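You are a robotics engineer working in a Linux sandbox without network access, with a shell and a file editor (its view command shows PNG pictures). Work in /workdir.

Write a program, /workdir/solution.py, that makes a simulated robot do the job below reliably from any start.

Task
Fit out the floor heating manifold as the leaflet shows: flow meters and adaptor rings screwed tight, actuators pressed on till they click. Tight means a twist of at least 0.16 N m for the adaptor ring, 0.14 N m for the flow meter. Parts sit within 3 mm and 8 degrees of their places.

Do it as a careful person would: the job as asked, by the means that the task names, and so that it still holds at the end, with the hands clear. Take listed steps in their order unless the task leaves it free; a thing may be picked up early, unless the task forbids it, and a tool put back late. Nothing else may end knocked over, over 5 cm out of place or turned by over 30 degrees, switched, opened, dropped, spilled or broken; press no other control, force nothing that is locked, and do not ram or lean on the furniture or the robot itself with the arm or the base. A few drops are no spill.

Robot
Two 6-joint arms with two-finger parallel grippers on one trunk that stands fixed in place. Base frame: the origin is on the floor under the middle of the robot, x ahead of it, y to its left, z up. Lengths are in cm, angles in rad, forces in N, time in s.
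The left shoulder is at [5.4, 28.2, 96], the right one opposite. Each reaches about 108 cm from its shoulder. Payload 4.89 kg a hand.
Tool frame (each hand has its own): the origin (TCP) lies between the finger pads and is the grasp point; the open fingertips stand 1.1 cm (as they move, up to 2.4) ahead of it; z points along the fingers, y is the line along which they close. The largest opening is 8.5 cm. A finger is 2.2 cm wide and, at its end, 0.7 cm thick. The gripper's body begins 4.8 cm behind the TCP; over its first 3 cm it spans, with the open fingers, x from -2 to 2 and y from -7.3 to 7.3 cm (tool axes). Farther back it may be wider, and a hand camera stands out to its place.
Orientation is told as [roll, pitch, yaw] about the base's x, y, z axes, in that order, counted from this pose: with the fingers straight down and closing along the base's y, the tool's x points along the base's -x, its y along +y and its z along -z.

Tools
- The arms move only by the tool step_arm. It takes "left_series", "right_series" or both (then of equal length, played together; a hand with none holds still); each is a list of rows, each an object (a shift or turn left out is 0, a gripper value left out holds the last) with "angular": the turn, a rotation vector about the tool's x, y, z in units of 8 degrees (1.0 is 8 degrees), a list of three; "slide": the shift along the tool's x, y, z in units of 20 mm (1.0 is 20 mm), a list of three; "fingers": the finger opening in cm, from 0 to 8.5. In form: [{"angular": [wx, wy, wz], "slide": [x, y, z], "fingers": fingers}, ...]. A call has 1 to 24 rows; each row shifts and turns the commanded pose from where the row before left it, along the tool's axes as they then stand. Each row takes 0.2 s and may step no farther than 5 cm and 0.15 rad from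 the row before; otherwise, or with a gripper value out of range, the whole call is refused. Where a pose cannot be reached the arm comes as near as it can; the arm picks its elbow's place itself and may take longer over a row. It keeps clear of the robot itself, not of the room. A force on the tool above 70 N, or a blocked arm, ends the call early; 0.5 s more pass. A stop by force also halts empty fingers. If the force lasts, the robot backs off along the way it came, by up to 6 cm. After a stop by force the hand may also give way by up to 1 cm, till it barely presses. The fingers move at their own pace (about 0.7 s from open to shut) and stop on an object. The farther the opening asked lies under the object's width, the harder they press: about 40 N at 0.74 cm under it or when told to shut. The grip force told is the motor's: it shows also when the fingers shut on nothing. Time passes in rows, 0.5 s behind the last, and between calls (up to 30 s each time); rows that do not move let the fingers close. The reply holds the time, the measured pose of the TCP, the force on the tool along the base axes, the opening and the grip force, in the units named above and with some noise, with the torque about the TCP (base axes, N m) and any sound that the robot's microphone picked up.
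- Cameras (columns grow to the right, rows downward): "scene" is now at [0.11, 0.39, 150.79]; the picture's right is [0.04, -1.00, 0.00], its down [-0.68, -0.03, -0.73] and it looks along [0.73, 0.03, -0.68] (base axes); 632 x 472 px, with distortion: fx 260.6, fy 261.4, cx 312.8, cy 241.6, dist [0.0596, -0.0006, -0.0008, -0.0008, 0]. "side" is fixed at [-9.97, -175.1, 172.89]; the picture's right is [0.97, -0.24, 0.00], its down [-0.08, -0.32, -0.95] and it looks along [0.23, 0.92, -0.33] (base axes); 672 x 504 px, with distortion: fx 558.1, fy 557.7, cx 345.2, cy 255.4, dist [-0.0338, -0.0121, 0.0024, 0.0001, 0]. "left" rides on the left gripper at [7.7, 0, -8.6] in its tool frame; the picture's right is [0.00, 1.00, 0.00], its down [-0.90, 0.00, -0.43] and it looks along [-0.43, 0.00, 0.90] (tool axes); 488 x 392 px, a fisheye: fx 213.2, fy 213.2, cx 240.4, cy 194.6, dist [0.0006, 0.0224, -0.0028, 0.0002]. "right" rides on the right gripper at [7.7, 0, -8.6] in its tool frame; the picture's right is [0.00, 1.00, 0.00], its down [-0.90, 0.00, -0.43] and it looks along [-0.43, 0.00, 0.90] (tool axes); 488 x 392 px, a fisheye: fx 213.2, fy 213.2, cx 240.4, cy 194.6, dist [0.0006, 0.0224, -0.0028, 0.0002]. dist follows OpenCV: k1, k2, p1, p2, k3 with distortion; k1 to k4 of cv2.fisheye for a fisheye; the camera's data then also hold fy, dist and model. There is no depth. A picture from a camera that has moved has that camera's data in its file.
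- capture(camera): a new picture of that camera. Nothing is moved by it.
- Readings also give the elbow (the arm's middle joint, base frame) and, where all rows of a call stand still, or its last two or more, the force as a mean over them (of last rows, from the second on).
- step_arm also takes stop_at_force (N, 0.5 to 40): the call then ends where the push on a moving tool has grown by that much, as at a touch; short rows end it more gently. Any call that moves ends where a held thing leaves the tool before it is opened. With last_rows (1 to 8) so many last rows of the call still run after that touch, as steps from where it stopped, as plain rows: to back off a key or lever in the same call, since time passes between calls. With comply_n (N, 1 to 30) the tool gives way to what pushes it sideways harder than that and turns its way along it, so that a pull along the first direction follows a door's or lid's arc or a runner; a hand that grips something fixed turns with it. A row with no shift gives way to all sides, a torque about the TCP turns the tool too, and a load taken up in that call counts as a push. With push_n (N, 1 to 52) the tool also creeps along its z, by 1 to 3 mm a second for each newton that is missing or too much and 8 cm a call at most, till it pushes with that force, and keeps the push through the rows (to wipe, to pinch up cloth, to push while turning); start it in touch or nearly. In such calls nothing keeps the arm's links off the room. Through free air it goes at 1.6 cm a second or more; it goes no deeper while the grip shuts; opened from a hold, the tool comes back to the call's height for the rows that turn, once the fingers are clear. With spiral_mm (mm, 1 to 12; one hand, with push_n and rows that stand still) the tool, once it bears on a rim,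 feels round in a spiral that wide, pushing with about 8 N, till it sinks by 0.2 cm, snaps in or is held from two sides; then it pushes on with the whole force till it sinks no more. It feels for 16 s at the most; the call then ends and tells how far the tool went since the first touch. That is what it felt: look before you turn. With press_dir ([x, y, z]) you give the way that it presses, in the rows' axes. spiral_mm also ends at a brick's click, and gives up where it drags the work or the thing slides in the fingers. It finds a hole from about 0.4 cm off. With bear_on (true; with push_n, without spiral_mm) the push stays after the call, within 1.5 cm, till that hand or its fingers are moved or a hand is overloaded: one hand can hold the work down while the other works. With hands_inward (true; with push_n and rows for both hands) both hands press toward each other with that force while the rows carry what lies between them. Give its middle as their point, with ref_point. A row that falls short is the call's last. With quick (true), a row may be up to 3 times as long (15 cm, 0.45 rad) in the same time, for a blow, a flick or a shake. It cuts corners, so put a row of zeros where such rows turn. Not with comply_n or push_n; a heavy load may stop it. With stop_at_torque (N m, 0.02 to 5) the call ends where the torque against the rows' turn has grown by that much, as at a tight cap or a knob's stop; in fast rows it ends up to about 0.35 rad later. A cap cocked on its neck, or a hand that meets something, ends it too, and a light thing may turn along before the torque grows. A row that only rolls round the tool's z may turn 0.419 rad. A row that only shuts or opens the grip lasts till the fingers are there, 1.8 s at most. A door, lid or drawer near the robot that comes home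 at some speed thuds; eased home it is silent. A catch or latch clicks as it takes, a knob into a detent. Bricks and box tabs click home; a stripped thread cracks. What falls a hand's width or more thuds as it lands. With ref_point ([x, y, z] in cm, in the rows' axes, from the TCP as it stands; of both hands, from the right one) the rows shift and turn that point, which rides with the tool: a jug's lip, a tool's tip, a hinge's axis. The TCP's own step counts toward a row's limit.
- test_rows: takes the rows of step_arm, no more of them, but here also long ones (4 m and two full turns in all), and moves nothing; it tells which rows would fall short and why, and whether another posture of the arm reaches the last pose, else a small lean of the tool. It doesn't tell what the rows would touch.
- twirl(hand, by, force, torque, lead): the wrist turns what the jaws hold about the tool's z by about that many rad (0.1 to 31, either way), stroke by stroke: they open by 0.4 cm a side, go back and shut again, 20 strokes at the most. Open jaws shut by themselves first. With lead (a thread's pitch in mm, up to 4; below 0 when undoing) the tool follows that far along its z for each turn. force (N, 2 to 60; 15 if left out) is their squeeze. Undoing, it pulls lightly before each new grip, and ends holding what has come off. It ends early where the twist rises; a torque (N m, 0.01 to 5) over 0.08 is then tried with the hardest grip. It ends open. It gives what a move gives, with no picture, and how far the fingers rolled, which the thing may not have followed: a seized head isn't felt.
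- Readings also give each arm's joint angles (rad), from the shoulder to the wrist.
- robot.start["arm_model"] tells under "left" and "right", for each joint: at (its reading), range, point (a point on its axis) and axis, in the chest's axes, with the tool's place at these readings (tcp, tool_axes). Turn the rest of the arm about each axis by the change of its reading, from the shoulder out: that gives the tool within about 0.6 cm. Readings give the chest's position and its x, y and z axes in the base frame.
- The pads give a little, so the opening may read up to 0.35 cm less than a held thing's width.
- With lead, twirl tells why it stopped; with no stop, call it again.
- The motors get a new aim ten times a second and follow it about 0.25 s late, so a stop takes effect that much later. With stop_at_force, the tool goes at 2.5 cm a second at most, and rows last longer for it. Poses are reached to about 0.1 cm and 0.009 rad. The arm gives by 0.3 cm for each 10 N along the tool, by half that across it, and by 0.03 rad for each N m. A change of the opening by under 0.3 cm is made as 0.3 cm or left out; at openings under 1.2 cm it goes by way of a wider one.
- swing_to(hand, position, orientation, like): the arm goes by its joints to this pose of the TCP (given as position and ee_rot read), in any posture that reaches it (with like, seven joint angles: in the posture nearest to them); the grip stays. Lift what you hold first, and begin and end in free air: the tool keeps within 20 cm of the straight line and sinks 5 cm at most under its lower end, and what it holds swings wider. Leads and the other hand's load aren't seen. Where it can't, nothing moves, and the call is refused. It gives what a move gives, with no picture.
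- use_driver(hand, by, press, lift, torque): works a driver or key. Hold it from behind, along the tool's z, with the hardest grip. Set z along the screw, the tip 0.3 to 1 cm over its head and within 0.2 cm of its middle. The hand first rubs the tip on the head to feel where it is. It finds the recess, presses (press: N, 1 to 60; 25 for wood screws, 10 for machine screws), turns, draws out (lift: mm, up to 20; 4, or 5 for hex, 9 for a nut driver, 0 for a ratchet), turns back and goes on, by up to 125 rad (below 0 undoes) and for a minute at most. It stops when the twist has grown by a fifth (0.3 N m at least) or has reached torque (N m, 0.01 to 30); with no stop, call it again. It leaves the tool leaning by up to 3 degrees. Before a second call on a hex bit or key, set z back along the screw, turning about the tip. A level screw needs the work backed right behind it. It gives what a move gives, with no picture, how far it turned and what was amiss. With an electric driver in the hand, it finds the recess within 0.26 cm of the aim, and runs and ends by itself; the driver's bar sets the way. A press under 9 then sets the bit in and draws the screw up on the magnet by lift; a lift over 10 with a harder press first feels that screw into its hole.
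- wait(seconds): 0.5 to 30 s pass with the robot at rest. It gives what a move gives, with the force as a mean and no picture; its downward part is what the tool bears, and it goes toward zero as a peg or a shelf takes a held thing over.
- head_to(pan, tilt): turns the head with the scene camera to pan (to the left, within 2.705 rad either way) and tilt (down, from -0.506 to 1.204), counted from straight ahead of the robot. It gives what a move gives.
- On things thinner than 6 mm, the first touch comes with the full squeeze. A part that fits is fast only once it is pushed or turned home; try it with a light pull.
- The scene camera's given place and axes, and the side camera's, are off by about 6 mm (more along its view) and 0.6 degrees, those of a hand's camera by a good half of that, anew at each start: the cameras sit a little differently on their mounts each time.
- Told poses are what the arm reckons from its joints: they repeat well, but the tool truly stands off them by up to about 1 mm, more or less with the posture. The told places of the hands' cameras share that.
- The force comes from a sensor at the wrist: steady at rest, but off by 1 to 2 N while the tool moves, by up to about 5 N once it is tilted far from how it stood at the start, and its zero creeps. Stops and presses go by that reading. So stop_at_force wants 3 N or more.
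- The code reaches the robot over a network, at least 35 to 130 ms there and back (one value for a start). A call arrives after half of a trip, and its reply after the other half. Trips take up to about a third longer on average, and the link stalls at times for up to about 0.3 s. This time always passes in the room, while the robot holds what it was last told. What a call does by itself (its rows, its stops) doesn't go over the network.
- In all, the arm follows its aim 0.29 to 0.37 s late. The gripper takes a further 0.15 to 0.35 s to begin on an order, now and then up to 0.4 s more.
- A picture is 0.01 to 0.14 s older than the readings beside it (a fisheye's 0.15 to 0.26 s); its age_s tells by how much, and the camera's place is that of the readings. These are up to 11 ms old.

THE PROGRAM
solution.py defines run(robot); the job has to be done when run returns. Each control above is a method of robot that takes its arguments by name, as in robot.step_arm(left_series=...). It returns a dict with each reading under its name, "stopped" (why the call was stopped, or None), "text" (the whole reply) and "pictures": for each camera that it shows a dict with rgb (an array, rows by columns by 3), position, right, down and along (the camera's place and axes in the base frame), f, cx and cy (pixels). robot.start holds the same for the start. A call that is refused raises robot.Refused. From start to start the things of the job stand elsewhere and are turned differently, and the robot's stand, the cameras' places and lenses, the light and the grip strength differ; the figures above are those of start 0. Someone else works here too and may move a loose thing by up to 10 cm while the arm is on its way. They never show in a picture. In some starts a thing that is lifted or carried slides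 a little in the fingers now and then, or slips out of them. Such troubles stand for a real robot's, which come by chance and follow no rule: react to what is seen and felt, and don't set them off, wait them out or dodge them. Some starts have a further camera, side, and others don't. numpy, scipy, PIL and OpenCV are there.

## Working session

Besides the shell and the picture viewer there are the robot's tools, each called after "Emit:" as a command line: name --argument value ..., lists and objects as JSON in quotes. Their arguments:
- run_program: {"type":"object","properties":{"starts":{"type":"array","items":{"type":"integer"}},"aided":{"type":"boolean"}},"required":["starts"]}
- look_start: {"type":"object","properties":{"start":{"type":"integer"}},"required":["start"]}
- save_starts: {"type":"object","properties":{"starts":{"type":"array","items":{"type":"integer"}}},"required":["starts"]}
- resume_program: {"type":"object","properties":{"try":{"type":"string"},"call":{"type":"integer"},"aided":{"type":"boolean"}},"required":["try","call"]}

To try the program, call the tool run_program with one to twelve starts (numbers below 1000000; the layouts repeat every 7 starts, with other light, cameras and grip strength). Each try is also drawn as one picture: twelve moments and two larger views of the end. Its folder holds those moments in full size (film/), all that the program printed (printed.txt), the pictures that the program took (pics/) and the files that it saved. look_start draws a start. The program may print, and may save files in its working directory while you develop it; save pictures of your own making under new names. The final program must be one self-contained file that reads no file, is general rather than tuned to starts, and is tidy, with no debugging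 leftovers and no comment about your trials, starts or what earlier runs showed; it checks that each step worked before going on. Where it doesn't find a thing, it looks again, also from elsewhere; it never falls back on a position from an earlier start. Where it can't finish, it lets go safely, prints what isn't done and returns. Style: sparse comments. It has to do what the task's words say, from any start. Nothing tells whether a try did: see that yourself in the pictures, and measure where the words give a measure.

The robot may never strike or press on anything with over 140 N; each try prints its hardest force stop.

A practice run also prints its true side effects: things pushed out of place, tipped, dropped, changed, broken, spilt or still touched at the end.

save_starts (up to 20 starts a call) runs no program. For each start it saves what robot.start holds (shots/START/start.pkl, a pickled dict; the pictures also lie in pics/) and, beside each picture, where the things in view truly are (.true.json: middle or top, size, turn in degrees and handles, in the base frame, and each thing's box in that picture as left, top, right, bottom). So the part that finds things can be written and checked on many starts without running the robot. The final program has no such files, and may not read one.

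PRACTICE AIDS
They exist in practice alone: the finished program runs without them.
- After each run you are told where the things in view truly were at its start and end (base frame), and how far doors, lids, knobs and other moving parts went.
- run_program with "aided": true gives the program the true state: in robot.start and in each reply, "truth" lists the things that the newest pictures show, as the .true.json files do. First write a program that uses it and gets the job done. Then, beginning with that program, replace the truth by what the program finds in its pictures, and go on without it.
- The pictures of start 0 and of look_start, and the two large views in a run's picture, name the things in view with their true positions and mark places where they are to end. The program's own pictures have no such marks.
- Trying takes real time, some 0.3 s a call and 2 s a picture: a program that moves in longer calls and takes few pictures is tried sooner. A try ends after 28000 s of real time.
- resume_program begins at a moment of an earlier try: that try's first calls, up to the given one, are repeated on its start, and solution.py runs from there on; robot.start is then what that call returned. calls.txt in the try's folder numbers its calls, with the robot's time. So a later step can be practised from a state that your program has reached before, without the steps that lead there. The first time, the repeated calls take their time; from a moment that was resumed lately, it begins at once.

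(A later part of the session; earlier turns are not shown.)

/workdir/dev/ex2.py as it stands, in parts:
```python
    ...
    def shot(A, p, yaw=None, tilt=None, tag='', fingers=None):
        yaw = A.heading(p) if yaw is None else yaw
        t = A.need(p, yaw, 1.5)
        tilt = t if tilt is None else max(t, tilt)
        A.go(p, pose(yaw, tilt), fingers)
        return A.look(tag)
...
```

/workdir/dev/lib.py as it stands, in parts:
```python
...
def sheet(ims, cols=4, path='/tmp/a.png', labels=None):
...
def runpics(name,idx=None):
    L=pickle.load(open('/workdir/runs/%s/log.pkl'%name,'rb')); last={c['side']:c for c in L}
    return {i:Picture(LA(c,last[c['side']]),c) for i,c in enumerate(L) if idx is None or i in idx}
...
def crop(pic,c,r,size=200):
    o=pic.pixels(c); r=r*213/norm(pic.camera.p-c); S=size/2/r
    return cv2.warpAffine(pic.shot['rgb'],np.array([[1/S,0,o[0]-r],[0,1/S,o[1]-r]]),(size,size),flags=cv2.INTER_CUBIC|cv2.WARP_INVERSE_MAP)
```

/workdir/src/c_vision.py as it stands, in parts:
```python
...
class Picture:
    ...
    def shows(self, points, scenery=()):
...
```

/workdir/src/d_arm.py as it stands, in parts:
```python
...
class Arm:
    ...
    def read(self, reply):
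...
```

Emit:
run_program --starts '[16,17,13,15,7,10,12,18]' --aided true

```text
start 16: the program ran to its end; ended at 1389 s after 595 calls; force stops 0; side effects: none; picture: runs/014_start16/film.png
truly, at the start (base frame, cm): valve insert middle [73.7, 33.1, 75.5], turned -104.0 degrees; locking collar middle [71.3, -13.6, 75.1], turned -115.0 degrees; valve insert middle [72.7, 25.2, 75.5], turned -127.0 degrees; locking collar middle [77.0, -21.7, 75.1], turned -71.0 degrees; valve insert middle [73.5, 13.0, 75.5], turned -76.0 degrees; locking collar middle [69.1, -24.8, 75.1], turned -61.0 degrees; red thermometer middle [88.8, -35.0, 76.2], turned -70.0 degrees; blue thermometer middle [86.4, -28.5, 76.2], turned -70.0 degrees; adaptor ring middle [70.8, 40.4, 74.9], turned -115.0 degrees; zone actuator middle [86.7, 41.4, 76.6], turned -56.0 degrees; flow meter middle [90.9, -24.7, 78.8], turned -70.0 degrees; adaptor ring middle [79.6, 36.4, 74.9], turned -98.0 degrees; zone actuator middle [100.1, 26.9, 76.6], turned -71.0 degrees; flow meter middle [92.8, -29.9, 78.8], turned -70.0 degrees; adaptor ring middle [67.2, 16.4, 74.9], turned -63.0 degrees; zone actuator middle [86.5, 29.9, 76.6], turned -78.0 degrees
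truly, at the end (base frame, cm): valve insert middle [79.6, 4.5, 83.5], turned -124.0 degrees; locking collar middle [90.6, -7.5, 86.4], turned -94.0 degrees; valve insert middle [79.5, -1.5, 83.5], turned -147.0 degrees; locking collar middle [90.5, 4.4, 86.4], turned -20.0 degrees; valve insert middle [79.5, -7.5, 83.5], turned -76.0 degrees; locking collar middle [90.5, -1.6, 86.4], turned -10.0 degrees; red thermometer middle [90.5, 10.4, 85.8], turned -80.0 degrees; blue thermometer middle [79.5, 10.4, 83.8], turned -9.0 degrees; adaptor ring middle [79.5, -7.5, 83.4], turned -155.0 degrees; zone actuator middle [79.5, -1.5, 86.2], turned -107.0 degrees; flow meter middle [90.5, -7.5, 87.4], turned -50.0 degrees; adaptor ring middle [79.5, 4.5, 83.4], turned -118.0 degrees; zone actuator middle [79.5, 4.5, 86.2], turned -107.0 degrees; flow meter middle [90.5, -1.5, 87.4], turned -20.0 degrees; adaptor ring middle [79.5, -1.5, 83.4], turned -78.0 degrees; zone actuator middle [79.5, -7.5, 86.2], turned -108.0 degrees
Trouble: the actuator did not go in.

start 17: the program ran to its end; ended at 1316 s after 551 calls; force stops 0; side effects: none; picture: runs/014_start17/film.png
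truly, at the start (base frame, cm): valve insert middle [67.7, 36.3, 75.5], turned -84.0 degrees; locking collar middle [84.7, -17.8, 75.1], turned -74.0 degrees; valve insert middle [72.3, 31.0, 75.5], turned -107.0 degrees; locking collar middle [76.4, -18.4, 75.1], turned -87.0 degrees; valve insert middle [68.0, 11.5, 75.5], turned -105.0 degrees; locking collar middle [73.9, -23.4, 75.1], turned -88.0 degrees; red thermometer middle [87.4, -36.0, 76.2], turned -94.0 degrees; blue thermometer middle [87.8, -29.0, 76.2], turned -94.0 degrees; adaptor ring middle [82.3, 42.9, 74.9], turned -63.0 degrees; zone actuator middle [99.6, 29.5, 76.6], turned -102.0 degrees; flow meter middle [93.4, -27.4, 78.8], turned -94.0 degrees; adaptor ring middle [78.0, 34.8, 74.9], turned -73.0 degrees; zone actuator middle [86.5, 34.1, 76.6], turned -91.0 degrees; flow meter middle [93.1, -32.8, 78.8], turned -94.0 degrees; adaptor ring middle [72.2, 17.7, 74.9], turned -66.0 degrees; zone actuator middle [88.9, 24.1, 76.6], turned -52.0 degrees
truly, at the end (base frame, cm): valve insert middle [79.5, 4.5, 83.5], turned -114.0 degrees; locking collar middle [90.5, 4.4, 86.4], turned -93.0 degrees; valve insert middle [79.5, -1.5, 83.5], turned -127.0 degrees; locking collar middle [90.5, -1.5, 86.4], turned -41.0 degrees; valve insert middle [79.5, -7.5, 83.5], turned -115.0 degrees; locking collar middle [90.5, -7.5, 86.4], turned -68.0 degrees; red thermometer middle [90.5, 10.5, 85.8], turned -93.0 degrees; blue thermometer middle [79.5, 10.4, 83.8], turned -33.0 degrees; adaptor ring middle [79.5, -1.5, 83.4], turned -103.0 degrees; zone actuator middle [79.5, 4.5, 86.2], turned -142.0 degrees; flow meter middle [90.5, -7.5, 87.4], turned -54.0 degrees; adaptor ring middle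 [79.5, 4.5, 83.4], turned -91.0 degrees; zone actuator middle [79.5, -7.5, 86.2], turned -120.0 degrees; flow meter middle [90.5, 4.5, 87.4], turned -40.0 degrees; adaptor ring middle [79.5, -7.5, 83.4], turned -87.0 degrees; zone actuator middle [79.5, -1.5, 86.2], turned -62.0 degrees

start 13: the program ran to its end; ended at 1418 s after 582 calls; force stops 0; side effects: none; picture: runs/014_start13/film.png
truly, at the start (base frame, cm): valve insert middle [65.4, 31.7, 75.5], turned -105.0 degrees; locking collar middle [67.7, -10.9, 75.1], turned -98.0 degrees; valve insert middle [67.2, 16.9, 75.5], turned -56.0 degrees; locking collar middle [69.7, -17.8, 75.1], turned -70.0 degrees; valve insert middle [74.4, 17.9, 75.5], turned -64.0 degrees; locking collar middle [80.5, -22.6, 75.1], turned -66.0 degrees; red thermometer middle [90.3, -25.6, 76.2], turned -127.0 degrees; blue thermometer middle [94.4, -20.0, 76.2], turned -127.0 degrees; adaptor ring middle [74.0, 43.7, 74.9], turned -67.0 degrees; zone actuator middle [89.3, 39.9, 76.6], turned -98.0 degrees; flow meter middle [100.0, -21.7, 78.8], turned -127.0 degrees; adaptor ring middle [76.1, 32.2, 74.9], turned -85.0 degrees; zone actuator middle [88.6, 33.2, 76.6], turned -112.0 degrees; flow meter middle [96.8, -26.1, 78.8], turned -127.0 degrees; adaptor ring middle [69.7, 24.0, 74.9], turned -76.0 degrees; zone actuator middle [97.3, 26.8, 76.6], turned -69.0 degrees
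truly, at the end (base frame, cm): valve insert middle [79.5, 4.5, 83.5], turned -126.0 degrees; locking collar middle [90.5, -1.5, 86.4], turned -78.0 degrees; valve insert middle [79.5, -7.5, 83.5], turned -66.0 degrees; locking collar middle [90.5, -7.5, 86.4], turned -50.0 degrees; valve insert middle [79.5, -1.5, 83.5], turned -74.0 degrees; locking collar middle [90.5, 4.5, 86.4], turned -26.0 degrees; red thermometer middle [90.5, 10.5, 85.8], turned -137.0 degrees; blue thermometer middle [79.5, 10.4, 83.8], turned -47.0 degrees; adaptor ring middle [79.5, -7.5, 83.4], turned -107.0 degrees; zone actuator middle [79.5, -7.5, 86.2], turned -138.0 degrees; flow meter middle [90.5, 4.5, 87.4], turned -69.0 degrees; adaptor ring middle [79.5, -1.5, 83.4], turned -115.0 degrees; zone actuator middle [79.5, -1.5, 86.2], turned -152.0 degrees; flow meter middle [90.5, -1.5, 87.4], turned -87.0 degrees; adaptor ring middle [79.5, 4.5, 83.4], turned -86.0 degrees; zone actuator middle [79.5, 4.5, 86.2], turned -109.0 degrees
Trouble: the actuator did not go in.

start 15: the program ran to its end; ended at 1340 s after 555 calls; force stops 0; side effects: none; picture: runs/014_start15/film.png
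truly, at the start (base frame, cm): valve insert middle [73.5, 49.5, 75.5], turned -106.0 degrees; locking collar middle [71.3, -4.0, 75.1], turned -69.0 degrees; valve insert middle [66.3, 36.3, 75.5], turned -73.0 degrees; locking collar middle [68.6, -12.9, 75.1], turned -84.0 degrees; valve insert middle [67.8, 23.2, 75.5], turned -68.0 degrees; locking collar middle [72.4, -28.3, 75.1], turned -98.0 degrees; red thermometer middle [79.5, -22.1, 76.2], turned -103.0 degrees; blue thermometer middle [81.1, -15.2, 76.2], turned -103.0 degrees; adaptor ring middle [85.0, 51.1, 74.9], turned -103.0 degrees; zone actuator middle [96.5, 37.2, 76.6], turned -58.0 degrees; flow meter middle [86.9, -14.5, 78.8], turned -103.0 degrees; adaptor ring middle [79.4, 44.4, 74.9], turned -107.0 degrees; zone actuator middle [92.4, 46.6, 76.6], turned -86.0 degrees; flow meter middle [85.7, -19.8, 78.8], turned -103.0 degrees; adaptor ring middle [73.4, 34.3, 74.9], turned -108.0 degrees; zone actuator middle [83.6, 24.9, 76.6], turned -67.0 degrees
truly, at the end (base frame, cm): locking collar middle [90.6, 8.4, 86.4], turned -79.0 degrees; locking collar middle [90.6, 2.4, 86.4], turned -104.0 degrees; valve insert middle [79.6, 14.5, 83.5], turned -78.0 degrees; locking collar middle [90.5, 14.5, 86.4], turned -67.0 degrees; red thermometer middle [90.5, 20.5, 85.8], turned -93.0 degrees; blue thermometer middle [79.5, 20.4, 83.8], turned -112.0 degrees; adaptor ring middle [79.5, 8.5, 83.4], turned -132.0 degrees; zone actuator middle [79.5, 8.5, 86.2], turned -108.0 degrees; flow meter middle [90.5, 8.5, 87.4], turned -83.0 degrees; adaptor ring middle [79.5, 2.5, 83.4], turned -131.0 degrees; zone actuator middle [79.5, 2.5, 86.2], turned -117.0 degrees; flow meter middle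 [90.5, 14.5, 87.4], turned -82.0 degrees; adaptor ring middle [79.5, 14.5, 83.4], turned -118.0 degrees; zone actuator middle [79.5, 14.5, 86.2], turned -106.0 degrees; flow meter middle [90.5, 2.5, 87.4], turned -85.0 degrees
Trouble: the fingers missed the valve insert.

start 7: the program ran to its end; ended at 1818 s after 763 calls; force stops 0; side effects: none; picture: runs/014_start7/film.png
truly, at the start (base frame, cm): valve insert middle [72.6, 37.0, 75.5], turned -69.0 degrees; locking collar middle [80.4, -22.7, 75.1], turned -83.0 degrees; valve insert middle [64.1, 27.3, 75.5], turned -83.0 degrees; locking collar middle [73.1, -26.3, 75.1], turned -100.0 degrees; valve insert middle [73.1, 10.7, 75.5], turned -54.0 degrees; locking collar middle [68.3, -33.7, 75.1], turned -51.0 degrees; red thermometer middle [92.7, -26.7, 76.2], turned -101.0 degrees; blue thermometer middle [94.0, -19.9, 76.2], turned -101.0 degrees; adaptor ring middle [73.2, 43.7, 74.9], turned -122.0 degrees; zone actuator middle [94.7, 29.6, 76.6], turned -71.0 degrees; flow meter middle [99.8, -18.9, 78.8], turned -101.0 degrees; adaptor ring middle [72.0, 26.7, 74.9], turned -103.0 degrees; zone actuator middle [90.1, 36.6, 76.6], turned -111.0 degrees; flow meter middle [98.8, -24.3, 78.8], turned -101.0 degrees; adaptor ring middle [81.3, 19.7, 74.9], turned -63.0 degrees; zone actuator middle [86.3, 29.2, 76.6], turned -91.0 degrees
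truly, at the end (base frame, cm): valve insert middle [72.6, 37.0, 75.5], turned -69.0 degrees; locking collar middle [90.5, 4.4, 86.4], turned -33.0 degrees; valve insert middle [79.5, -1.5, 83.5], turned -103.0 degrees; locking collar middle [90.5, -7.5, 86.4], turned -70.0 degrees; valve insert middle [79.5, -7.5, 83.5], turned -53.0 degrees; locking collar middle [90.6, -1.5, 86.4], turned -1.0 degrees; red thermometer middle [90.5, 10.4, 85.8], turned -111.0 degrees; blue thermometer middle [79.5, 10.5, 83.8], turned -10.0 degrees; adaptor ring middle [79.5, -1.5, 83.4], turned -158.0 degrees; zone actuator middle [79.5, 4.5, 86.2], turned -110.0 degrees; flow meter middle [90.5, 4.5, 87.4], turned -61.0 degrees; adaptor ring middle [79.5, -7.5, 83.4], turned -133.0 degrees; zone actuator middle [79.5, -1.5, 86.2], turned -161.0 degrees; flow meter middle [90.5, -1.5, 87.4], turned -81.0 degrees; adaptor ring middle [79.5, 4.5, 83.4], turned -153.0 degrees; zone actuator middle [79.5, -7.5, 86.2], turned -120.0 degrees
Trouble: no valve insert is to be seen.
Trouble: the fingers missed the valve insert.
Trouble: the fingers missed the valve insert.
Trouble: the fingers missed the valve insert.
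Trouble: the fingers missed the valve insert.

start 10: the program ran to its end; ended at 1361 s after 607 calls; force stops 0; side effects: none; picture: runs/014_start10/film.png
truly, at the start (base frame, cm): valve insert middle [67.7, 36.3, 75.5], turned -84.0 degrees; locking collar middle [84.7, -17.8, 75.1], turned -74.0 degrees; valve insert middle [72.3, 31.0, 75.5], turned -107.0 degrees; locking collar middle [76.4, -18.4, 75.1], turned -87.0 degrees; valve insert middle [68.0, 11.5, 75.5], turned -105.0 degrees; locking collar middle [73.9, -23.4, 75.1], turned -88.0 degrees; red thermometer middle [87.4, -36.0, 76.2], turned -94.0 degrees; blue thermometer middle [87.8, -29.0, 76.2], turned -94.0 degrees; adaptor ring middle [82.3, 42.9, 74.9], turned -63.0 degrees; zone actuator middle [99.6, 29.5, 76.6], turned -102.0 degrees; flow meter middle [93.4, -27.4, 78.8], turned -94.0 degrees; adaptor ring middle [78.0, 34.8, 74.9], turned -73.0 degrees; zone actuator middle [86.5, 34.1, 76.6], turned -91.0 degrees; flow meter middle [93.1, -32.8, 78.8], turned -94.0 degrees; adaptor ring middle [72.2, 17.7, 74.9], turned -66.0 degrees; zone actuator middle [88.9, 24.1, 76.6], turned -52.0 degrees
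truly, at the end (base frame, cm): valve insert middle [79.5, 4.5, 83.5], turned -114.0 degrees; locking collar middle [90.5, 4.5, 86.4], turned -94.0 degrees; locking collar middle [90.6, -1.5, 86.4], turned -47.0 degrees; locking collar middle [90.5, -7.5, 86.4], turned -67.0 degrees; red thermometer middle [90.5, 10.5, 85.8], turned -94.0 degrees; blue thermometer middle [87.8, -29.0, 76.2], turned -94.0 degrees; adaptor ring middle [79.5, -1.5, 83.4], turned -99.0 degrees; zone actuator middle [99.6, 29.5, 76.6], turned -102.0 degrees; flow meter middle [90.5, -7.5, 87.4], turned -54.0 degrees; adaptor ring middle [79.5, 4.5, 83.4], turned -82.0 degrees; zone actuator middle [79.5, -7.5, 86.2], turned -121.0 degrees; flow meter middle [90.5, 4.5, 87.4], turned -43.0 degrees; adaptor ring middle [79.5, -7.5, 83.4], turned -87.0 degrees; zone actuator middle [79.5, -1.5, 86.2], turned -63.0 degrees; flow meter middle [90.5, -1.5, 87.4], turned -73.0 degrees
Trouble: no actuator can be got at.
Trouble: no actuator can be got at.
Trouble: no actuator can be got at.
Trouble: no actuator can be got at.
Trouble: no actuator can be got at.
Trouble: no actuator can be got at.
Not fitted: actuator, blue thermometer.

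start 12: the program ran to its end; ended at 1465 s after 564 calls; force stops 0; side effects: none; picture: runs/014_start12/film.png
truly, at the start (base frame, cm): valve insert middle [74.2, 13.0, 75.5], turned -112.0 degrees; locking collar middle [77.7, -38.4, 75.1], turned -87.0 degrees; valve insert middle [82.4, -3.2, 75.5], turned -56.0 degrees; locking collar middle [65.3, -40.1, 75.1], turned -74.0 degrees; valve insert middle [67.5, 3.0, 75.5], turned -60.0 degrees; locking collar middle [78.9, -59.3, 75.1], turned -98.0 degrees; red thermometer middle [88.1, -47.8, 76.2], turned -71.0 degrees; blue thermometer middle [85.8, -41.1, 76.2], turned -71.0 degrees; adaptor ring middle [67.7, 15.4, 74.9], turned -62.0 degrees; zone actuator middle [90.0, 21.7, 76.6], turned -72.0 degrees; flow meter middle [90.3, -37.5, 78.8], turned -71.0 degrees; adaptor ring middle [86.2, 10.5, 74.9], turned -93.0 degrees; zone actuator middle [97.3, 13.9, 76.6], turned -64.0 degrees; flow meter middle [92.1, -42.7, 78.8], turned -71.0 degrees; adaptor ring middle [74.7, 7.5, 74.9], turned -100.0 degrees; zone actuator middle [90.7, 1.2, 76.6], turned -97.0 degrees
truly, at the end (base frame, cm): valve insert middle [79.5, -27.5, 83.5], turned -142.0 degrees; locking collar middle [90.5, -15.6, 86.4], turned -107.0 degrees; valve insert middle [79.5, -15.5, 83.5], turned -143.0 degrees; locking collar middle [90.5, -27.5, 86.4], turned -33.0 degrees; valve insert middle [79.5, -21.5, 83.5], turned -80.0 degrees; locking collar middle [90.5, -21.6, 86.4], turned -48.0 degrees; red thermometer middle [90.5, -9.6, 85.8], turned -21.0 degrees; blue thermometer middle [79.5, -9.5, 83.8], turned -11.0 degrees; adaptor ring middle [79.5, -21.5, 83.4], turned -79.0 degrees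; zone actuator middle [79.5, -21.5, 86.2], turned -109.0 degrees; flow meter middle [90.5, -15.5, 87.4], turned 179.0 degrees; adaptor ring middle [79.5, -15.5, 83.4], turned -108.0 degrees; zone actuator middle [79.5, -27.5, 86.2], turned -93.0 degrees; flow meter middle [90.5, -21.5, 87.4], turned -20.0 degrees; adaptor ring middle [79.5, -27.5, 83.4], turned -130.0 degrees; zone actuator middle [79.5, -15.5, 86.2], turned -65.0 degrees
Trouble: the actuator is no longer where it was.

start 18: the program ran to its end; ended at 1376 s after 578 calls; force stops 0; side effects: none; picture: runs/014_start18/film.png
truly, at the start (base frame, cm): valve insert middle [73.7, 26.2, 75.5], turned -115.0 degrees; locking collar middle [64.7, -31.8, 75.1], turned -82.0 degrees; valve insert middle [74.8, 19.1, 75.5], turned -84.0 degrees; locking collar middle [77.5, -27.6, 75.1], turned -64.0 degrees; valve insert middle [84.2, 4.3, 75.5], turned -100.0 degrees; locking collar middle [79.9, -35.6, 75.1], turned -102.0 degrees; red thermometer middle [91.3, -41.3, 76.2], turned -95.0 degrees; blue thermometer middle [91.9, -34.3, 76.2], turned -95.0 degrees; adaptor ring middle [87.4, 20.7, 74.9], turned -79.0 degrees; zone actuator middle [88.2, 30.2, 76.6], turned -79.0 degrees; flow meter middle [97.5, -32.8, 78.8], turned -95.0 degrees; adaptor ring middle [74.0, 9.6, 74.9], turned -111.0 degrees; zone actuator middle [98.4, 18.9, 76.6], turned -118.0 degrees; flow meter middle [97.1, -38.3, 78.8], turned -95.0 degrees; adaptor ring middle [82.0, 9.7, 74.9], turned -115.0 degrees; zone actuator middle [88.6, 10.3, 76.6], turned -93.0 degrees
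truly, at the end (base frame, cm): locking collar middle [90.5, -17.6, 86.4], turned -51.0 degrees; locking collar middle [90.5, -5.6, 86.4], turned -64.0 degrees; locking collar middle [90.5, -11.6, 86.4], turned -52.0 degrees; red thermometer middle [90.5, 0.4, 85.8], turned -35.0 degrees; blue thermometer middle [79.5, 0.4, 83.8], turned -35.0 degrees; adaptor ring middle [79.5, -11.5, 83.4], turned -99.0 degrees; zone actuator middle [79.5, -17.5, 86.2], turned -109.0 degrees; flow meter middle [90.5, -5.5, 87.4], turned -55.0 degrees; adaptor ring middle [79.5, -17.5, 83.4], turned -102.0 degrees; zone actuator middle [79.5, -11.5, 86.2], turned -157.0 degrees; flow meter middle [90.5, -11.5, 87.4], turned -84.0 degrees; adaptor ring middle [79.5, -5.5, 83.4], turned -125.0 degrees; zone actuator middle [79.5, -5.5, 86.2], turned -71.0 degrees; flow meter middle [90.5, -17.5, 87.4], turned -115.0 degrees
Trouble: the actuator is no longer where it was.
```

```bash
cd /workdir; grep -v -e "stroke " -e "the force on the tool changed" -e "socket" -e "torque grew" -e twists -e strokes runs/014_start7/notes.txt | cut -c1-220 | awk '$1<140 || ($1>680 && $1<1330)'
```

```text
  16.3 #16 p9 manifold 0.66 [79.2 -2.  74. ]
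  39.6 #28 p15 calibrated left [79.5  -1.52 73.87] 0.8 [ 7.91  0.08 -8.65]
  65.6 #41 p21 calibrated right [79.47 -1.54 73.87] 0.79 [ 7.62  0.5  -8.45]
  65.6 #41 p21 found blue thermometer [ 94.   -19.8   74.47] 0.92
  65.6 #41 p21 found red thermometer [ 92.7  -26.7   74.47] 0.89
  65.6 #41 p21 found adaptor ring [72.   26.7  73.87] 1.06
  65.6 #41 p21 found locking collar [ 73.2  -26.3   73.87] 1.02
  65.6 #41 p21 found flow meter [ 99.97 -18.86  75.47] 1.02
  65.6 #41 p21 found adaptor ring [73.3  43.6  73.87] 1.01
  65.6 #41 p21 found flow meter [ 98.95 -24.27  75.47] 1.01
  65.6 #41 p21 found locking collar [ 80.5  -22.8   73.87] 0.99
  65.6 #41 p21 found flow meter [ 97.94 -29.67  75.47] 0.99
  65.6 #41 p21 found adaptor ring [81.3  19.7  73.87] 0.97
  65.6 #41 p21 found valve insert [73.2  10.9  73.87] 0.92
  65.6 #41 p21 found valve insert [64.2  27.3  73.87] 0.92
  65.6 #41 p21 found actuator [86.4  29.2  73.87] 0.89
  65.6 #41 p21 found locking collar [ 68.3  -33.7   73.87] 0.83
  65.6 #41 p21 found actuator [90.   36.7  73.87] 0.74
  65.6 #41 p21 candidates [0.54 0.58 0.62 0.69 0.77]
 107.7 #48 p24 examined [113.   -33.7   75.97] [0.29 0.25 0.28 0.27 0.54 0.6  0.54 0.56] [1.68 0.18 1.53 1.69 1.56 1.53 1.57 1.59] actuator [109.54 -32.19  75.97] [1.   0.03 0.04]
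 127.4 #55 p27 examined [94.7  29.7  76.37] [0.15 0.16 0.16 0.18 0.28 0.33 0.46 0.79] [1.76 1.62 0.   1.64 1.53 1.55 3.14 0.  ] actuator [94.74 29.63 73.87] [0. 0. 1.]
 782.7 #318 p70 verify 0.15 0.93 TRUE [-0.01  0.04  0.13] tilt 0 yaw -61.0
 782.7 #318 p70 plan locking collar right 0.32 tilt 0.18 1.0
 790.9 #321 p71 locate locking collar 1.12 [-0.1  0.   0. ]
 797.4 #323 p71 at grip [-0.05  0.    0.09] [-1.4 -0.6  0.8]
 803.4 #327 p72 hold 0.1 0.72
 810.4 #329 p72 put [-0.04 -0.01  0.13] [-0.7 -0.4  2.2] TRUE [-0.01  0.04  0.1 ] tilt 0 yaw -70.0
 813.8 #332 p73 verify 0.05 1.08 TRUE [0.01 0.04 0.13] tilt 0 yaw -70.0
 813.8 #332 p73 plan locking collar right 0.32 tilt 0.24 1.0
 817.7 #334 p74 locate locking collar 1.12 [0. 0. 0.]
 824.1 #336 p74 at grip [ 0.   -0.04  0.04] [-1.5 -0.5  1.2]
 831.3 #340 p75 hold 0.0 0.73
 838.5 #342 p75 put [ 0.03 -0.01  0.06] [-1.5 -0.1  2.3] TRUE [ 0.02 -0.03  0.07] tilt 0 yaw -1.0
 842.0 #345 p76 verify 0.15 1.09 TRUE [0.1  0.04 0.13] tilt 0 yaw -1.0
 842.0 #345 p76 plan locking collar right 0.55 tilt 0.42 1.0
 847.0 #348 p77 locate locking collar 1.13 [0.  0.1 0. ]
 853.4 #350 p77 at grip [0.05 0.02 0.  ] [-1.7 -0.9  0.8]
 860.5 #354 p78 hold 0.0 0.8
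 867.6 #356 p78 put [0.02 0.02 0.03] [-2.1 -0.1 10.7] TRUE [-0.09 -0.12  0.1 ] tilt 0 yaw -33.0
 871.4 #359 p79 verify 0.05 1.15 TRUE [-0.01 -0.06  0.13] tilt 0 yaw -33.0
 871.4 #359 p79 plan red thermometer right 0.73 tilt 0.66 1.0
 876.8 #362 p80 locate red thermometer 1.04 [0.1 0.  0. ]
 882.3 #364 p80 at grip [ 0.   -0.01  0.  ] [-2.6 -1.2  0.9]
 890.0 #368 p81 hold 0.1 0.81
 894.1 #369 p81 put [0.   0.01 0.11] [-2.8 -1.4  1.4] TRUE [-0.08 -0.03  0.16] tilt 0 yaw -111.0
 897.5 #372 p82 verify 0.05 1.19 TRUE [-0.02 -0.06  0.08] tilt 0 yaw -111.0
 897.5 #372 p82 plan valve insert right 0.03 tilt 0.0 1.0
 900.3 #374 p83 locate valve insert 1.27 [-0.1 -0.2  0. ]
 906.4 #376 p83 at grip [-0.03  0.02  0.04] [-1.2  0.1  1.2]
 912.2 #380 p84 hold 0.0 0.71
 915.7 #381 p84 put [0.01 0.04 0.02] [-1.2 -0.5  2.2] TRUE [ 0.   -0.02  0.09] tilt 0 yaw -54.0
 919.0 #384 p85 verify -0.35 0.89 TRUE [0.01 0.02 0.11] tilt 0 yaw -53.0
 919.0 #384 p85 plan valve insert right 0.06 tilt 0.06 1.0
 922.1 #386 p86 locate valve insert 1.25 [-0.1  0.   0. ]
 928.2 #388 p86 at grip [-0.    0.   -0.03] [-1.7 -0.5  1.6]
 934.4 #392 p87 hold 0.1 0.73
 938.1 #393 p87 put [0.06 0.03 0.07] [-1.7 -0.6  2.5] TRUE [-0.06 -0.01  0.14] tilt 1 yaw -103.0
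 941.5 #396 p88 verify -0.35 0.76 TRUE [-0.    0.02  0.11] tilt 0 yaw -103.0
 941.5 #396 p88 TROUBLE no valve insert is to be seen
 964.6 #415 p98 missing valve insert
 964.6 #415 p98 candidates [0.45 0.48 0.48 0.53 0.72]
 984.6 #421 p101 examined [79.51  4.78 83.39] [0.51 0.62 0.71 0.71] [0. 0. 0. 0.] valve insert [79.    4.53 81.89] [0. 0. 1.]
 984.6 #421 p101 plan valve insert left 0.61 tilt 0.06 1.0
 992.8 #423 p102 locate valve insert 0.96 [0.1 0.1 0. ]
 997.7 #425 p102 at grip [-0.05 -0.01 -0.01] [-0.5 -0.9  1.2]
 999.2 #426 p102 TROUBLE the fingers missed the valve insert
1024.9 #447 p112 missing valve insert
1024.9 #447 p112 candidates [0.44 0.44 0.46 0.46 0.73]
1047.5 #453 p115 examined [79.51  5.08 83.39] [0.49 0.57 0.66 0.66] [0. 0. 0. 0.] valve insert [79.37  3.98 81.89] [0. 0. 1.]
1047.5 #453 p115 plan valve insert right 0.81 tilt 0.06 1.0
1069.9 #456 p116 locate valve insert 0.74 [-0.8  0.6  0. ]
1075.0 #458 p116 at grip [0.03 0.   0.01] [-1.6 -0.7  1.8]
1076.5 #459 p116 TROUBLE the fingers missed the valve insert
1101.0 #479 p126 missing valve insert
1101.0 #479 p126 candidates [0.44 0.46 0.46 0.48 0.71]
1122.8 #485 p129 examined [79.21  5.38 83.39] [0.56 0.48 0.67 0.67] [0. 0. 0. 0.] valve insert [79.35  3.96 81.89] [0. 0. 1.]
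1122.8 #485 p129 plan valve insert right 0.81 tilt 0.06 1.0
1144.5 #488 p130 locate valve insert 0.83 [-0.3  0.4  0. ]
1149.6 #490 p130 at grip [ 0.   -0.   -0.06] [-1.6 -0.4  1.9]
1151.3 #491 p130 TROUBLE the fingers missed the valve insert
1176.7 #512 p140 missing valve insert
1176.7 #512 p140 candidates [0.44 0.44 0.47 0.49 0.71]
1195.8 #518 p143 examined [79.51  4.78 83.39] [0.51 0.64 0.7  0.7 ] [0. 0. 0. 0.] valve insert [79.03  4.73 81.89] [0. 0. 1.]
1195.8 #518 p143 plan valve insert left 0.62 tilt 0.06 1.0
1203.4 #520 p144 locate valve insert 0.99 [ 0.1 -0.1  0. ]
1208.3 #522 p144 at grip [-0.01 -0.01 -0.01] [-0.3 -1.1  1.2]
1209.8 #523 p144 TROUBLE the fingers missed the valve insert
1235.0 #544 p154 missing valve insert
1235.0 #544 p154 candidates [0.46 0.46 0.47 0.5  0.71]
1257.1 #550 p157 examined [79.51  5.08 83.39] [0.52 0.55 0.75 0.75] [0. 0. 0. 0.] valve insert [79.62  4.15 81.89] [0. 0. 1.]
1257.1 #551 p158 verify -0.4 0.86 TRUE [-0.01 -5.98  0.11] tilt 0 yaw -103.0
1257.1 #551 p158 plan adaptor ring left 0.07 tilt 0.06 1.0
1262.4 #553 p159 locate adaptor ring 1.07 [0.1 0.  0. ]
1269.1 #555 p159 at grip [ 0.   -0.   -0.07] [-0.3 -1.1  0.8]
1276.3 #559 p160 hold 0.1 0.54
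1280.3 #560 p160 put [-0.01 -0.04 -0.03] [-0.3 -1.3  1.3] TRUE [-0.03  0.06  0.16] tilt 0 yaw -133.0
```

```bash
cd /workdir; grep -v -e "stroke " -e "the force on the tool changed" -e "socket" -e "torque grew" -e twists -e strokes runs/014_start10/notes.txt | cut -c1-220 | awk '$1<100 || ($1>1150)'
```

```text
  16.2 #16 p9 manifold 0.62 [79.2 -2.  74. ]
  39.5 #28 p15 calibrated left [79.54 -1.53 73.92] 0.81 [ 7.78  0.13 -8.4 ]
  65.4 #41 p21 calibrated right [79.51 -1.51 73.87] 0.8 [ 7.25 -0.02 -8.18]
  65.4 #41 p21 found blue thermometer [ 87.8  -29.    74.52] 0.95
  65.4 #41 p21 found red thermometer [ 87.4  -36.    74.52] 0.91
  65.4 #41 p21 found valve insert [68.   11.5  73.92] 1.1
  65.4 #41 p21 found adaptor ring [72.2  17.6  73.92] 1.07
  65.4 #41 p21 found adaptor ring [78.   34.7  73.92] 1.03
  65.4 #41 p21 found locking collar [ 74.   -23.3   73.92] 1.01
  65.4 #41 p21 found adaptor ring [82.4  42.9  73.92] 1.01
  65.4 #41 p21 found valve insert [67.8  36.   73.92] 0.99
  65.4 #41 p21 found flow meter [ 93.2  -32.8   75.52] 0.97
  65.4 #41 p21 found flow meter [ 92.8  -38.3   75.52] 0.95
  65.4 #41 p21 found locking collar [ 76.5  -18.5   73.92] 0.94
  65.4 #41 p21 found flow meter [ 93.6  -27.32  75.52] 0.94
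  65.4 #41 p21 found actuator [86.5  34.2  73.92] 0.91
  65.4 #41 p21 found valve insert [72.3  31.   73.92] 0.85
  65.4 #41 p21 found locking collar [ 84.9  -17.8   73.92] 0.85
  65.4 #41 p21 found actuator [89.   24.   73.92] 0.83
  65.4 #41 p21 candidates [0.58 0.62 0.62 0.63 0.85]
1197.0 #487 p69 verify -0.0 1.08 TRUE [-0.04  0.03  0.13] tilt 0 yaw -82.0
1197.0 #487 p69 plan actuator left 0.08 tilt 0.06 1.0
1199.8 #489 p70 locate actuator 0.76 [0.1 0.  0. ]
1205.5 #491 p70 at grip [ 0.09 -0.01 -0.06] [-1.1 -0.8  0.2]
1212.9 #495 p71 hold -0.05 0.5
1216.1 #496 p71 put [ 0.13 -0.06 -0.04] [-1.  -1.1  1.7] TRUE [-0.15  0.07  0.24] tilt 0 yaw -121.0
1230.5 #502 p72 touch [ 0.06 -0.01  0.3 ] [0.7 0.7 1.8]
1233.6 #503 p72     [reply] None heard: snap
1233.6 #503 p72 press [ 0.06 -0.01  0.15] [-3.3 -1.6 32.8] True TRUE [-0.03  0.03  0.19] tilt 0 yaw -121.0
1235.8 #505 p73 verify -0.15 1.22 TRUE [-0.03  0.03  0.19] tilt 0 yaw -121.0
1235.8 #505 p73 plan actuator left 0.19 tilt 0.0 1.0
1243.1 #508 p74 locate actuator 0.92 [-0.1  0.1  0. ]
1248.9 #510 p74 at grip [ 0.01 -0.05 -0.01] [-1.  -0.8  0.1]
1255.8 #514 p75 hold -0.45 0.53
1258.7 #515 p75 put [ 0.01 -0.02 -0.02] [-0.8 -0.9  1.4] TRUE [-0.    0.01 -0.18] tilt 0 yaw -63.0
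1266.9 #520 p76 touch [0.03 0.01 0.29] [-1.1 -0.8  1.3]
1270.1 #521 p76     [reply] None heard: snap
1270.1 #521 p76 press [ 0.01 -0.02  0.13] [-7.2  2.8 34.7] True TRUE [-0.04  0.03  0.19] tilt 0 yaw -63.0
1272.2 #523 p77 verify -0.15 1.18 TRUE [-0.04  0.03  0.19] tilt 0 yaw -63.0
1272.2 #523 p77 TROUBLE no actuator can be got at
1297.0 #543 p87 missing
1297.0 #543 p87 TROUBLE no actuator can be got at
1313.6 #559 p97 missing
1313.6 #559 p97 TROUBLE no actuator can be got at
1329.5 #575 p107 missing
1329.5 #575 p107 TROUBLE no actuator can be got at
1345.5 #591 p117 missing
1345.5 #591 p117 TROUBLE no actuator can be got at
1361.4 #607 p127 missing
1361.4 #607 p127 TROUBLE no actuator can be got at
1361.4 #607 p127 end 50.12
```

```bash
cd /workdir; sed -n 18,30p runs/014_start10/notes.txt | cut -c1-260; cat > dev/v1.py <<'E'
exec(open('/workdir/dev/lib.py').read())
P=runpics('014_start7',list(range(0,10))+[99,100,101,155,156,157,158])
ims=[];lab=[]
for i in range(10):
    p=P[i]
    c=np.array([72.6,37,75.5])
    if p.shows(c[None])[0]:
        ims.append(crop(p,c,5)); lab.append('p%d'%i)
for i in (99,100,101,155,156,157,158):
    ims.append(crop(P[i],np.array([79.5,4.5,83.5]),4)); lab.append('p%d'%i)
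sheet(ims,6,labels=lab)
E
python dev/v1.py
```

```text
  65.4 #41 p21 found locking collar [ 84.9  -17.8   73.92] 0.85
  65.4 #41 p21 found actuator [89.   24.   73.92] 0.83
  65.4 #41 p21 candidates [0.58 0.62 0.62 0.63 0.85]
 100.8 #48 p24 examined [112.7  -35.9   76.02] [0.51 0.55 0.63 0.64] [1.52 1.52 1.63 1.58] actuator [111.42 -32.47  76.07] [ 0.02 -1.   -0.01]
 100.8 #48 p24 plan flow meter right 0.26 tilt 0.18 1.0
 106.8 #50 p25 locate flow meter 0.99 [-0.1 -0.1  0. ]
 112.2 #52 p25 at grip [-0.04 -0.    0.06] [0.1 0.2 1.1]
 118.4 #56 p26 hold 0.0 0.55
 118.4 #56 p26 socket [0.01 0.01] 0.81
 121.2 #57 p26     [reply] stopped in row 10 (right hand): the force on the tool changed by as much as was asked; the commanded pose now  
 121.2 #57 p26 put [0.02 0.01 0.04] [0.9 1.  1.1] TRUE [-0.06  0.02  0.04] tilt 0 yaw -54.0
 124.7 #59 p26 strokes right 0.21 -0.78 1.54
 126.9 #61 p27 socket [ 0.02 -0.  ] 0.79
```

View /tmp/a.png

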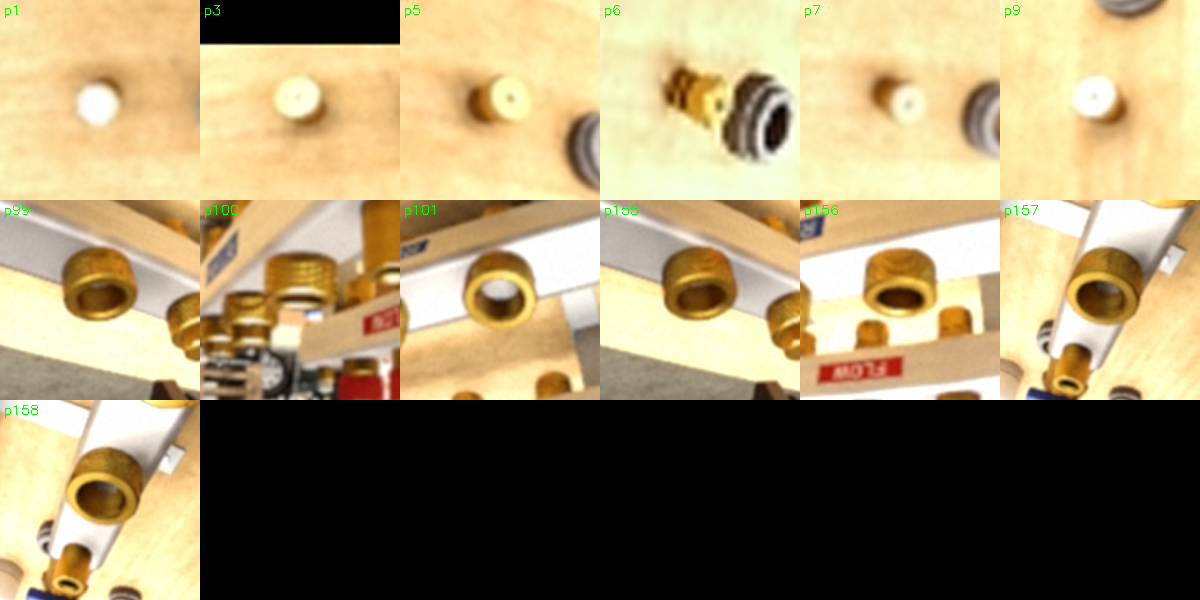

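```bash
cd /workdir; cat > dev/v1.py <<'E'
exec(open('/workdir/dev/lib.py').read())
P=runpics('014_start10',list(range(0,10))+[22,23,24])
ims=[];lab=[]
for i in range(10):
    p=P[i]
    c=np.array([99.6,29.5,76.5])
    if p.shows(c[None])[0]:
        ims.append(crop(p,c,6,250)); lab.append('p%d'%i)
for i in (22,23,24):
    ims.append(crop(P[i],np.array([111.4,-34.5,76]),12,250)); lab.append('p%d'%i)
ims.append(cv2.resize(P[2].shot['rgb'],(250,200))); lab.append('p2')
ims.append(cv2.resize(P[3].shot['rgb'],(250,200))); lab.append('p3')
sheet(ims,5,labels=lab)
E
python dev/v1.py; cat dev/t2.py dev/t4.py
```

```text
from lib import *

def setup(s):
    A,P=survey(s); sc,M=spot_manifold(P,74.0)
    for side,a in A.items():
        F,ag=calibrate(a,[p for p in P if p.arm is a],M,MANIFOLD)
        a.offset=np.array([79.5,round((F.p[1]-8.5)/10)*10+8.5,74])-F.p
    M=Pose(F.p+a.offset,UPRIGHT)
    T={}
    for p in P:
        for t in p.shot['truth']: T[tuple(t['centre'])]=t['name']
    return A,P,M,T
if __name__=='__main__':
  for s in map(int,sys.argv[1:]):
    A,P,M,T=setup(s); sc=[x.at(M) for x in MANIFOLD]; t0=time.time()
    print('start',s)
    for k in KINDS:
        g=plan_grid((58,104),(-66,58),74+k.stand+k.band,0.5); pts=g.reshape(-1,3)
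        tm=tone_map(P,pts,sc)[:,k.tones]
        out=[]
        for c in blobs(tm,g,k.shape.radius,14):
            pose=Pose(c-k.band*Z,UPRIGHT)
            if min(x.distance(pose@(k.shape.height/2*Z)) for x in sc)<0.5: continue
            v,pose=best_shift(k.shape,pose,P,sc,1.4,0.2); v,pose=best_shift(k.shape,pose,P,sc,.2,0.1)
            e,t=likeness(k.shape,pose,P,sc)[:,0]
            d=min((np.hypot(*(pose.p[:2]-c[:2])),n) for c,n in T.items())
            out.append((v,'%s%.2f(%.2f,%.2f)%s'%('*' if d[0]<.6 and k.name in d[1] else '',v,e,t,'' if d[0]<.25 and k.name in d[1] else '[%s %.1f]'%(d[1][-6:],d[0]) if d[0]<2 else pose.p[:2].round())))
        out.sort(reverse=True); print('  ',k.name[:12].ljust(12),' '.join(o[1] for o in out[:2 if 'therm' in k.name else 5]))
    print(time.time()-t0)
from t2 import *
import lib
class FR:
    def __init__(s,n): s.start=pickle.load(open('/workdir/shots/%d/start.pkl'%n,'rb'))
out=[]
def note(*a):
    if a[0]=='found': out.append('%s%.2f'%(a[1].split()[-1][:3],a[3])); return
    print('   ',*[np.round(x,2) if not isinstance(x,(str,type(None))) else x for x in a])
lib.note=note
class Done(Exception): pass
class Dry(Job):
    def pick(s,pl): s.parts.remove(pl.part); s.active=pl.arm; s.pl=pl
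    def put(s,st,pl):
        pl.part.pose=s.seat(st,st.home); pl.part.step=st; s.parts.append(pl.part); return pl.part
    def set_down(s,arm,way): s.pl.part.pose=way[0]@s.pl.hold; s.parts.append(s.pl.part)
    def examine(s,*a): pass
def job(s):
    A,P,M,T=setup(s); J=Dry(FR(s)); J.manifold=M; out.clear()
    for a in J.arms: a.mount=A[a.side].mount
    J.on_bench=bench_map(P,J.grid(0)); J.take_stock(P); return J,P
if __name__=='__main__':
  for s in map(int,sys.argv[2:]):
    t=time.time(); J,P=job(s)
    print('start',s,len(J.parts),round(time.time()-t,1),[k.name for k in J.missing()],' '.join(sorted(out,key=lambda o:o[3:])[:5]))
    if sys.argv[1]=='find': continue
    lib.note=lambda *a: note(*a) if a[0]!='plan' or a[3]>0.8 else None
    for st in STEPS:
        t=time.time()
        try: part=J.bring(st)
        except Trouble as e: print(e); continue
        if st.kind in (METERS,RINGS):
            r=plan_strokes(J.arm_choice(),st.kind,part.pose,J.obstacles(part,socket=st.socket)); J.active=r[0]
            if r[3]-r[2]<1.5: print('    strokes %s %.2f %.2f..%.2f'%(r[0].side[0],np.arccos(-r[1].R[2,2]),r[2],r[3]))
        if time.time()-t>8: print('    slow',st.kind.name,time.time()-t)
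```

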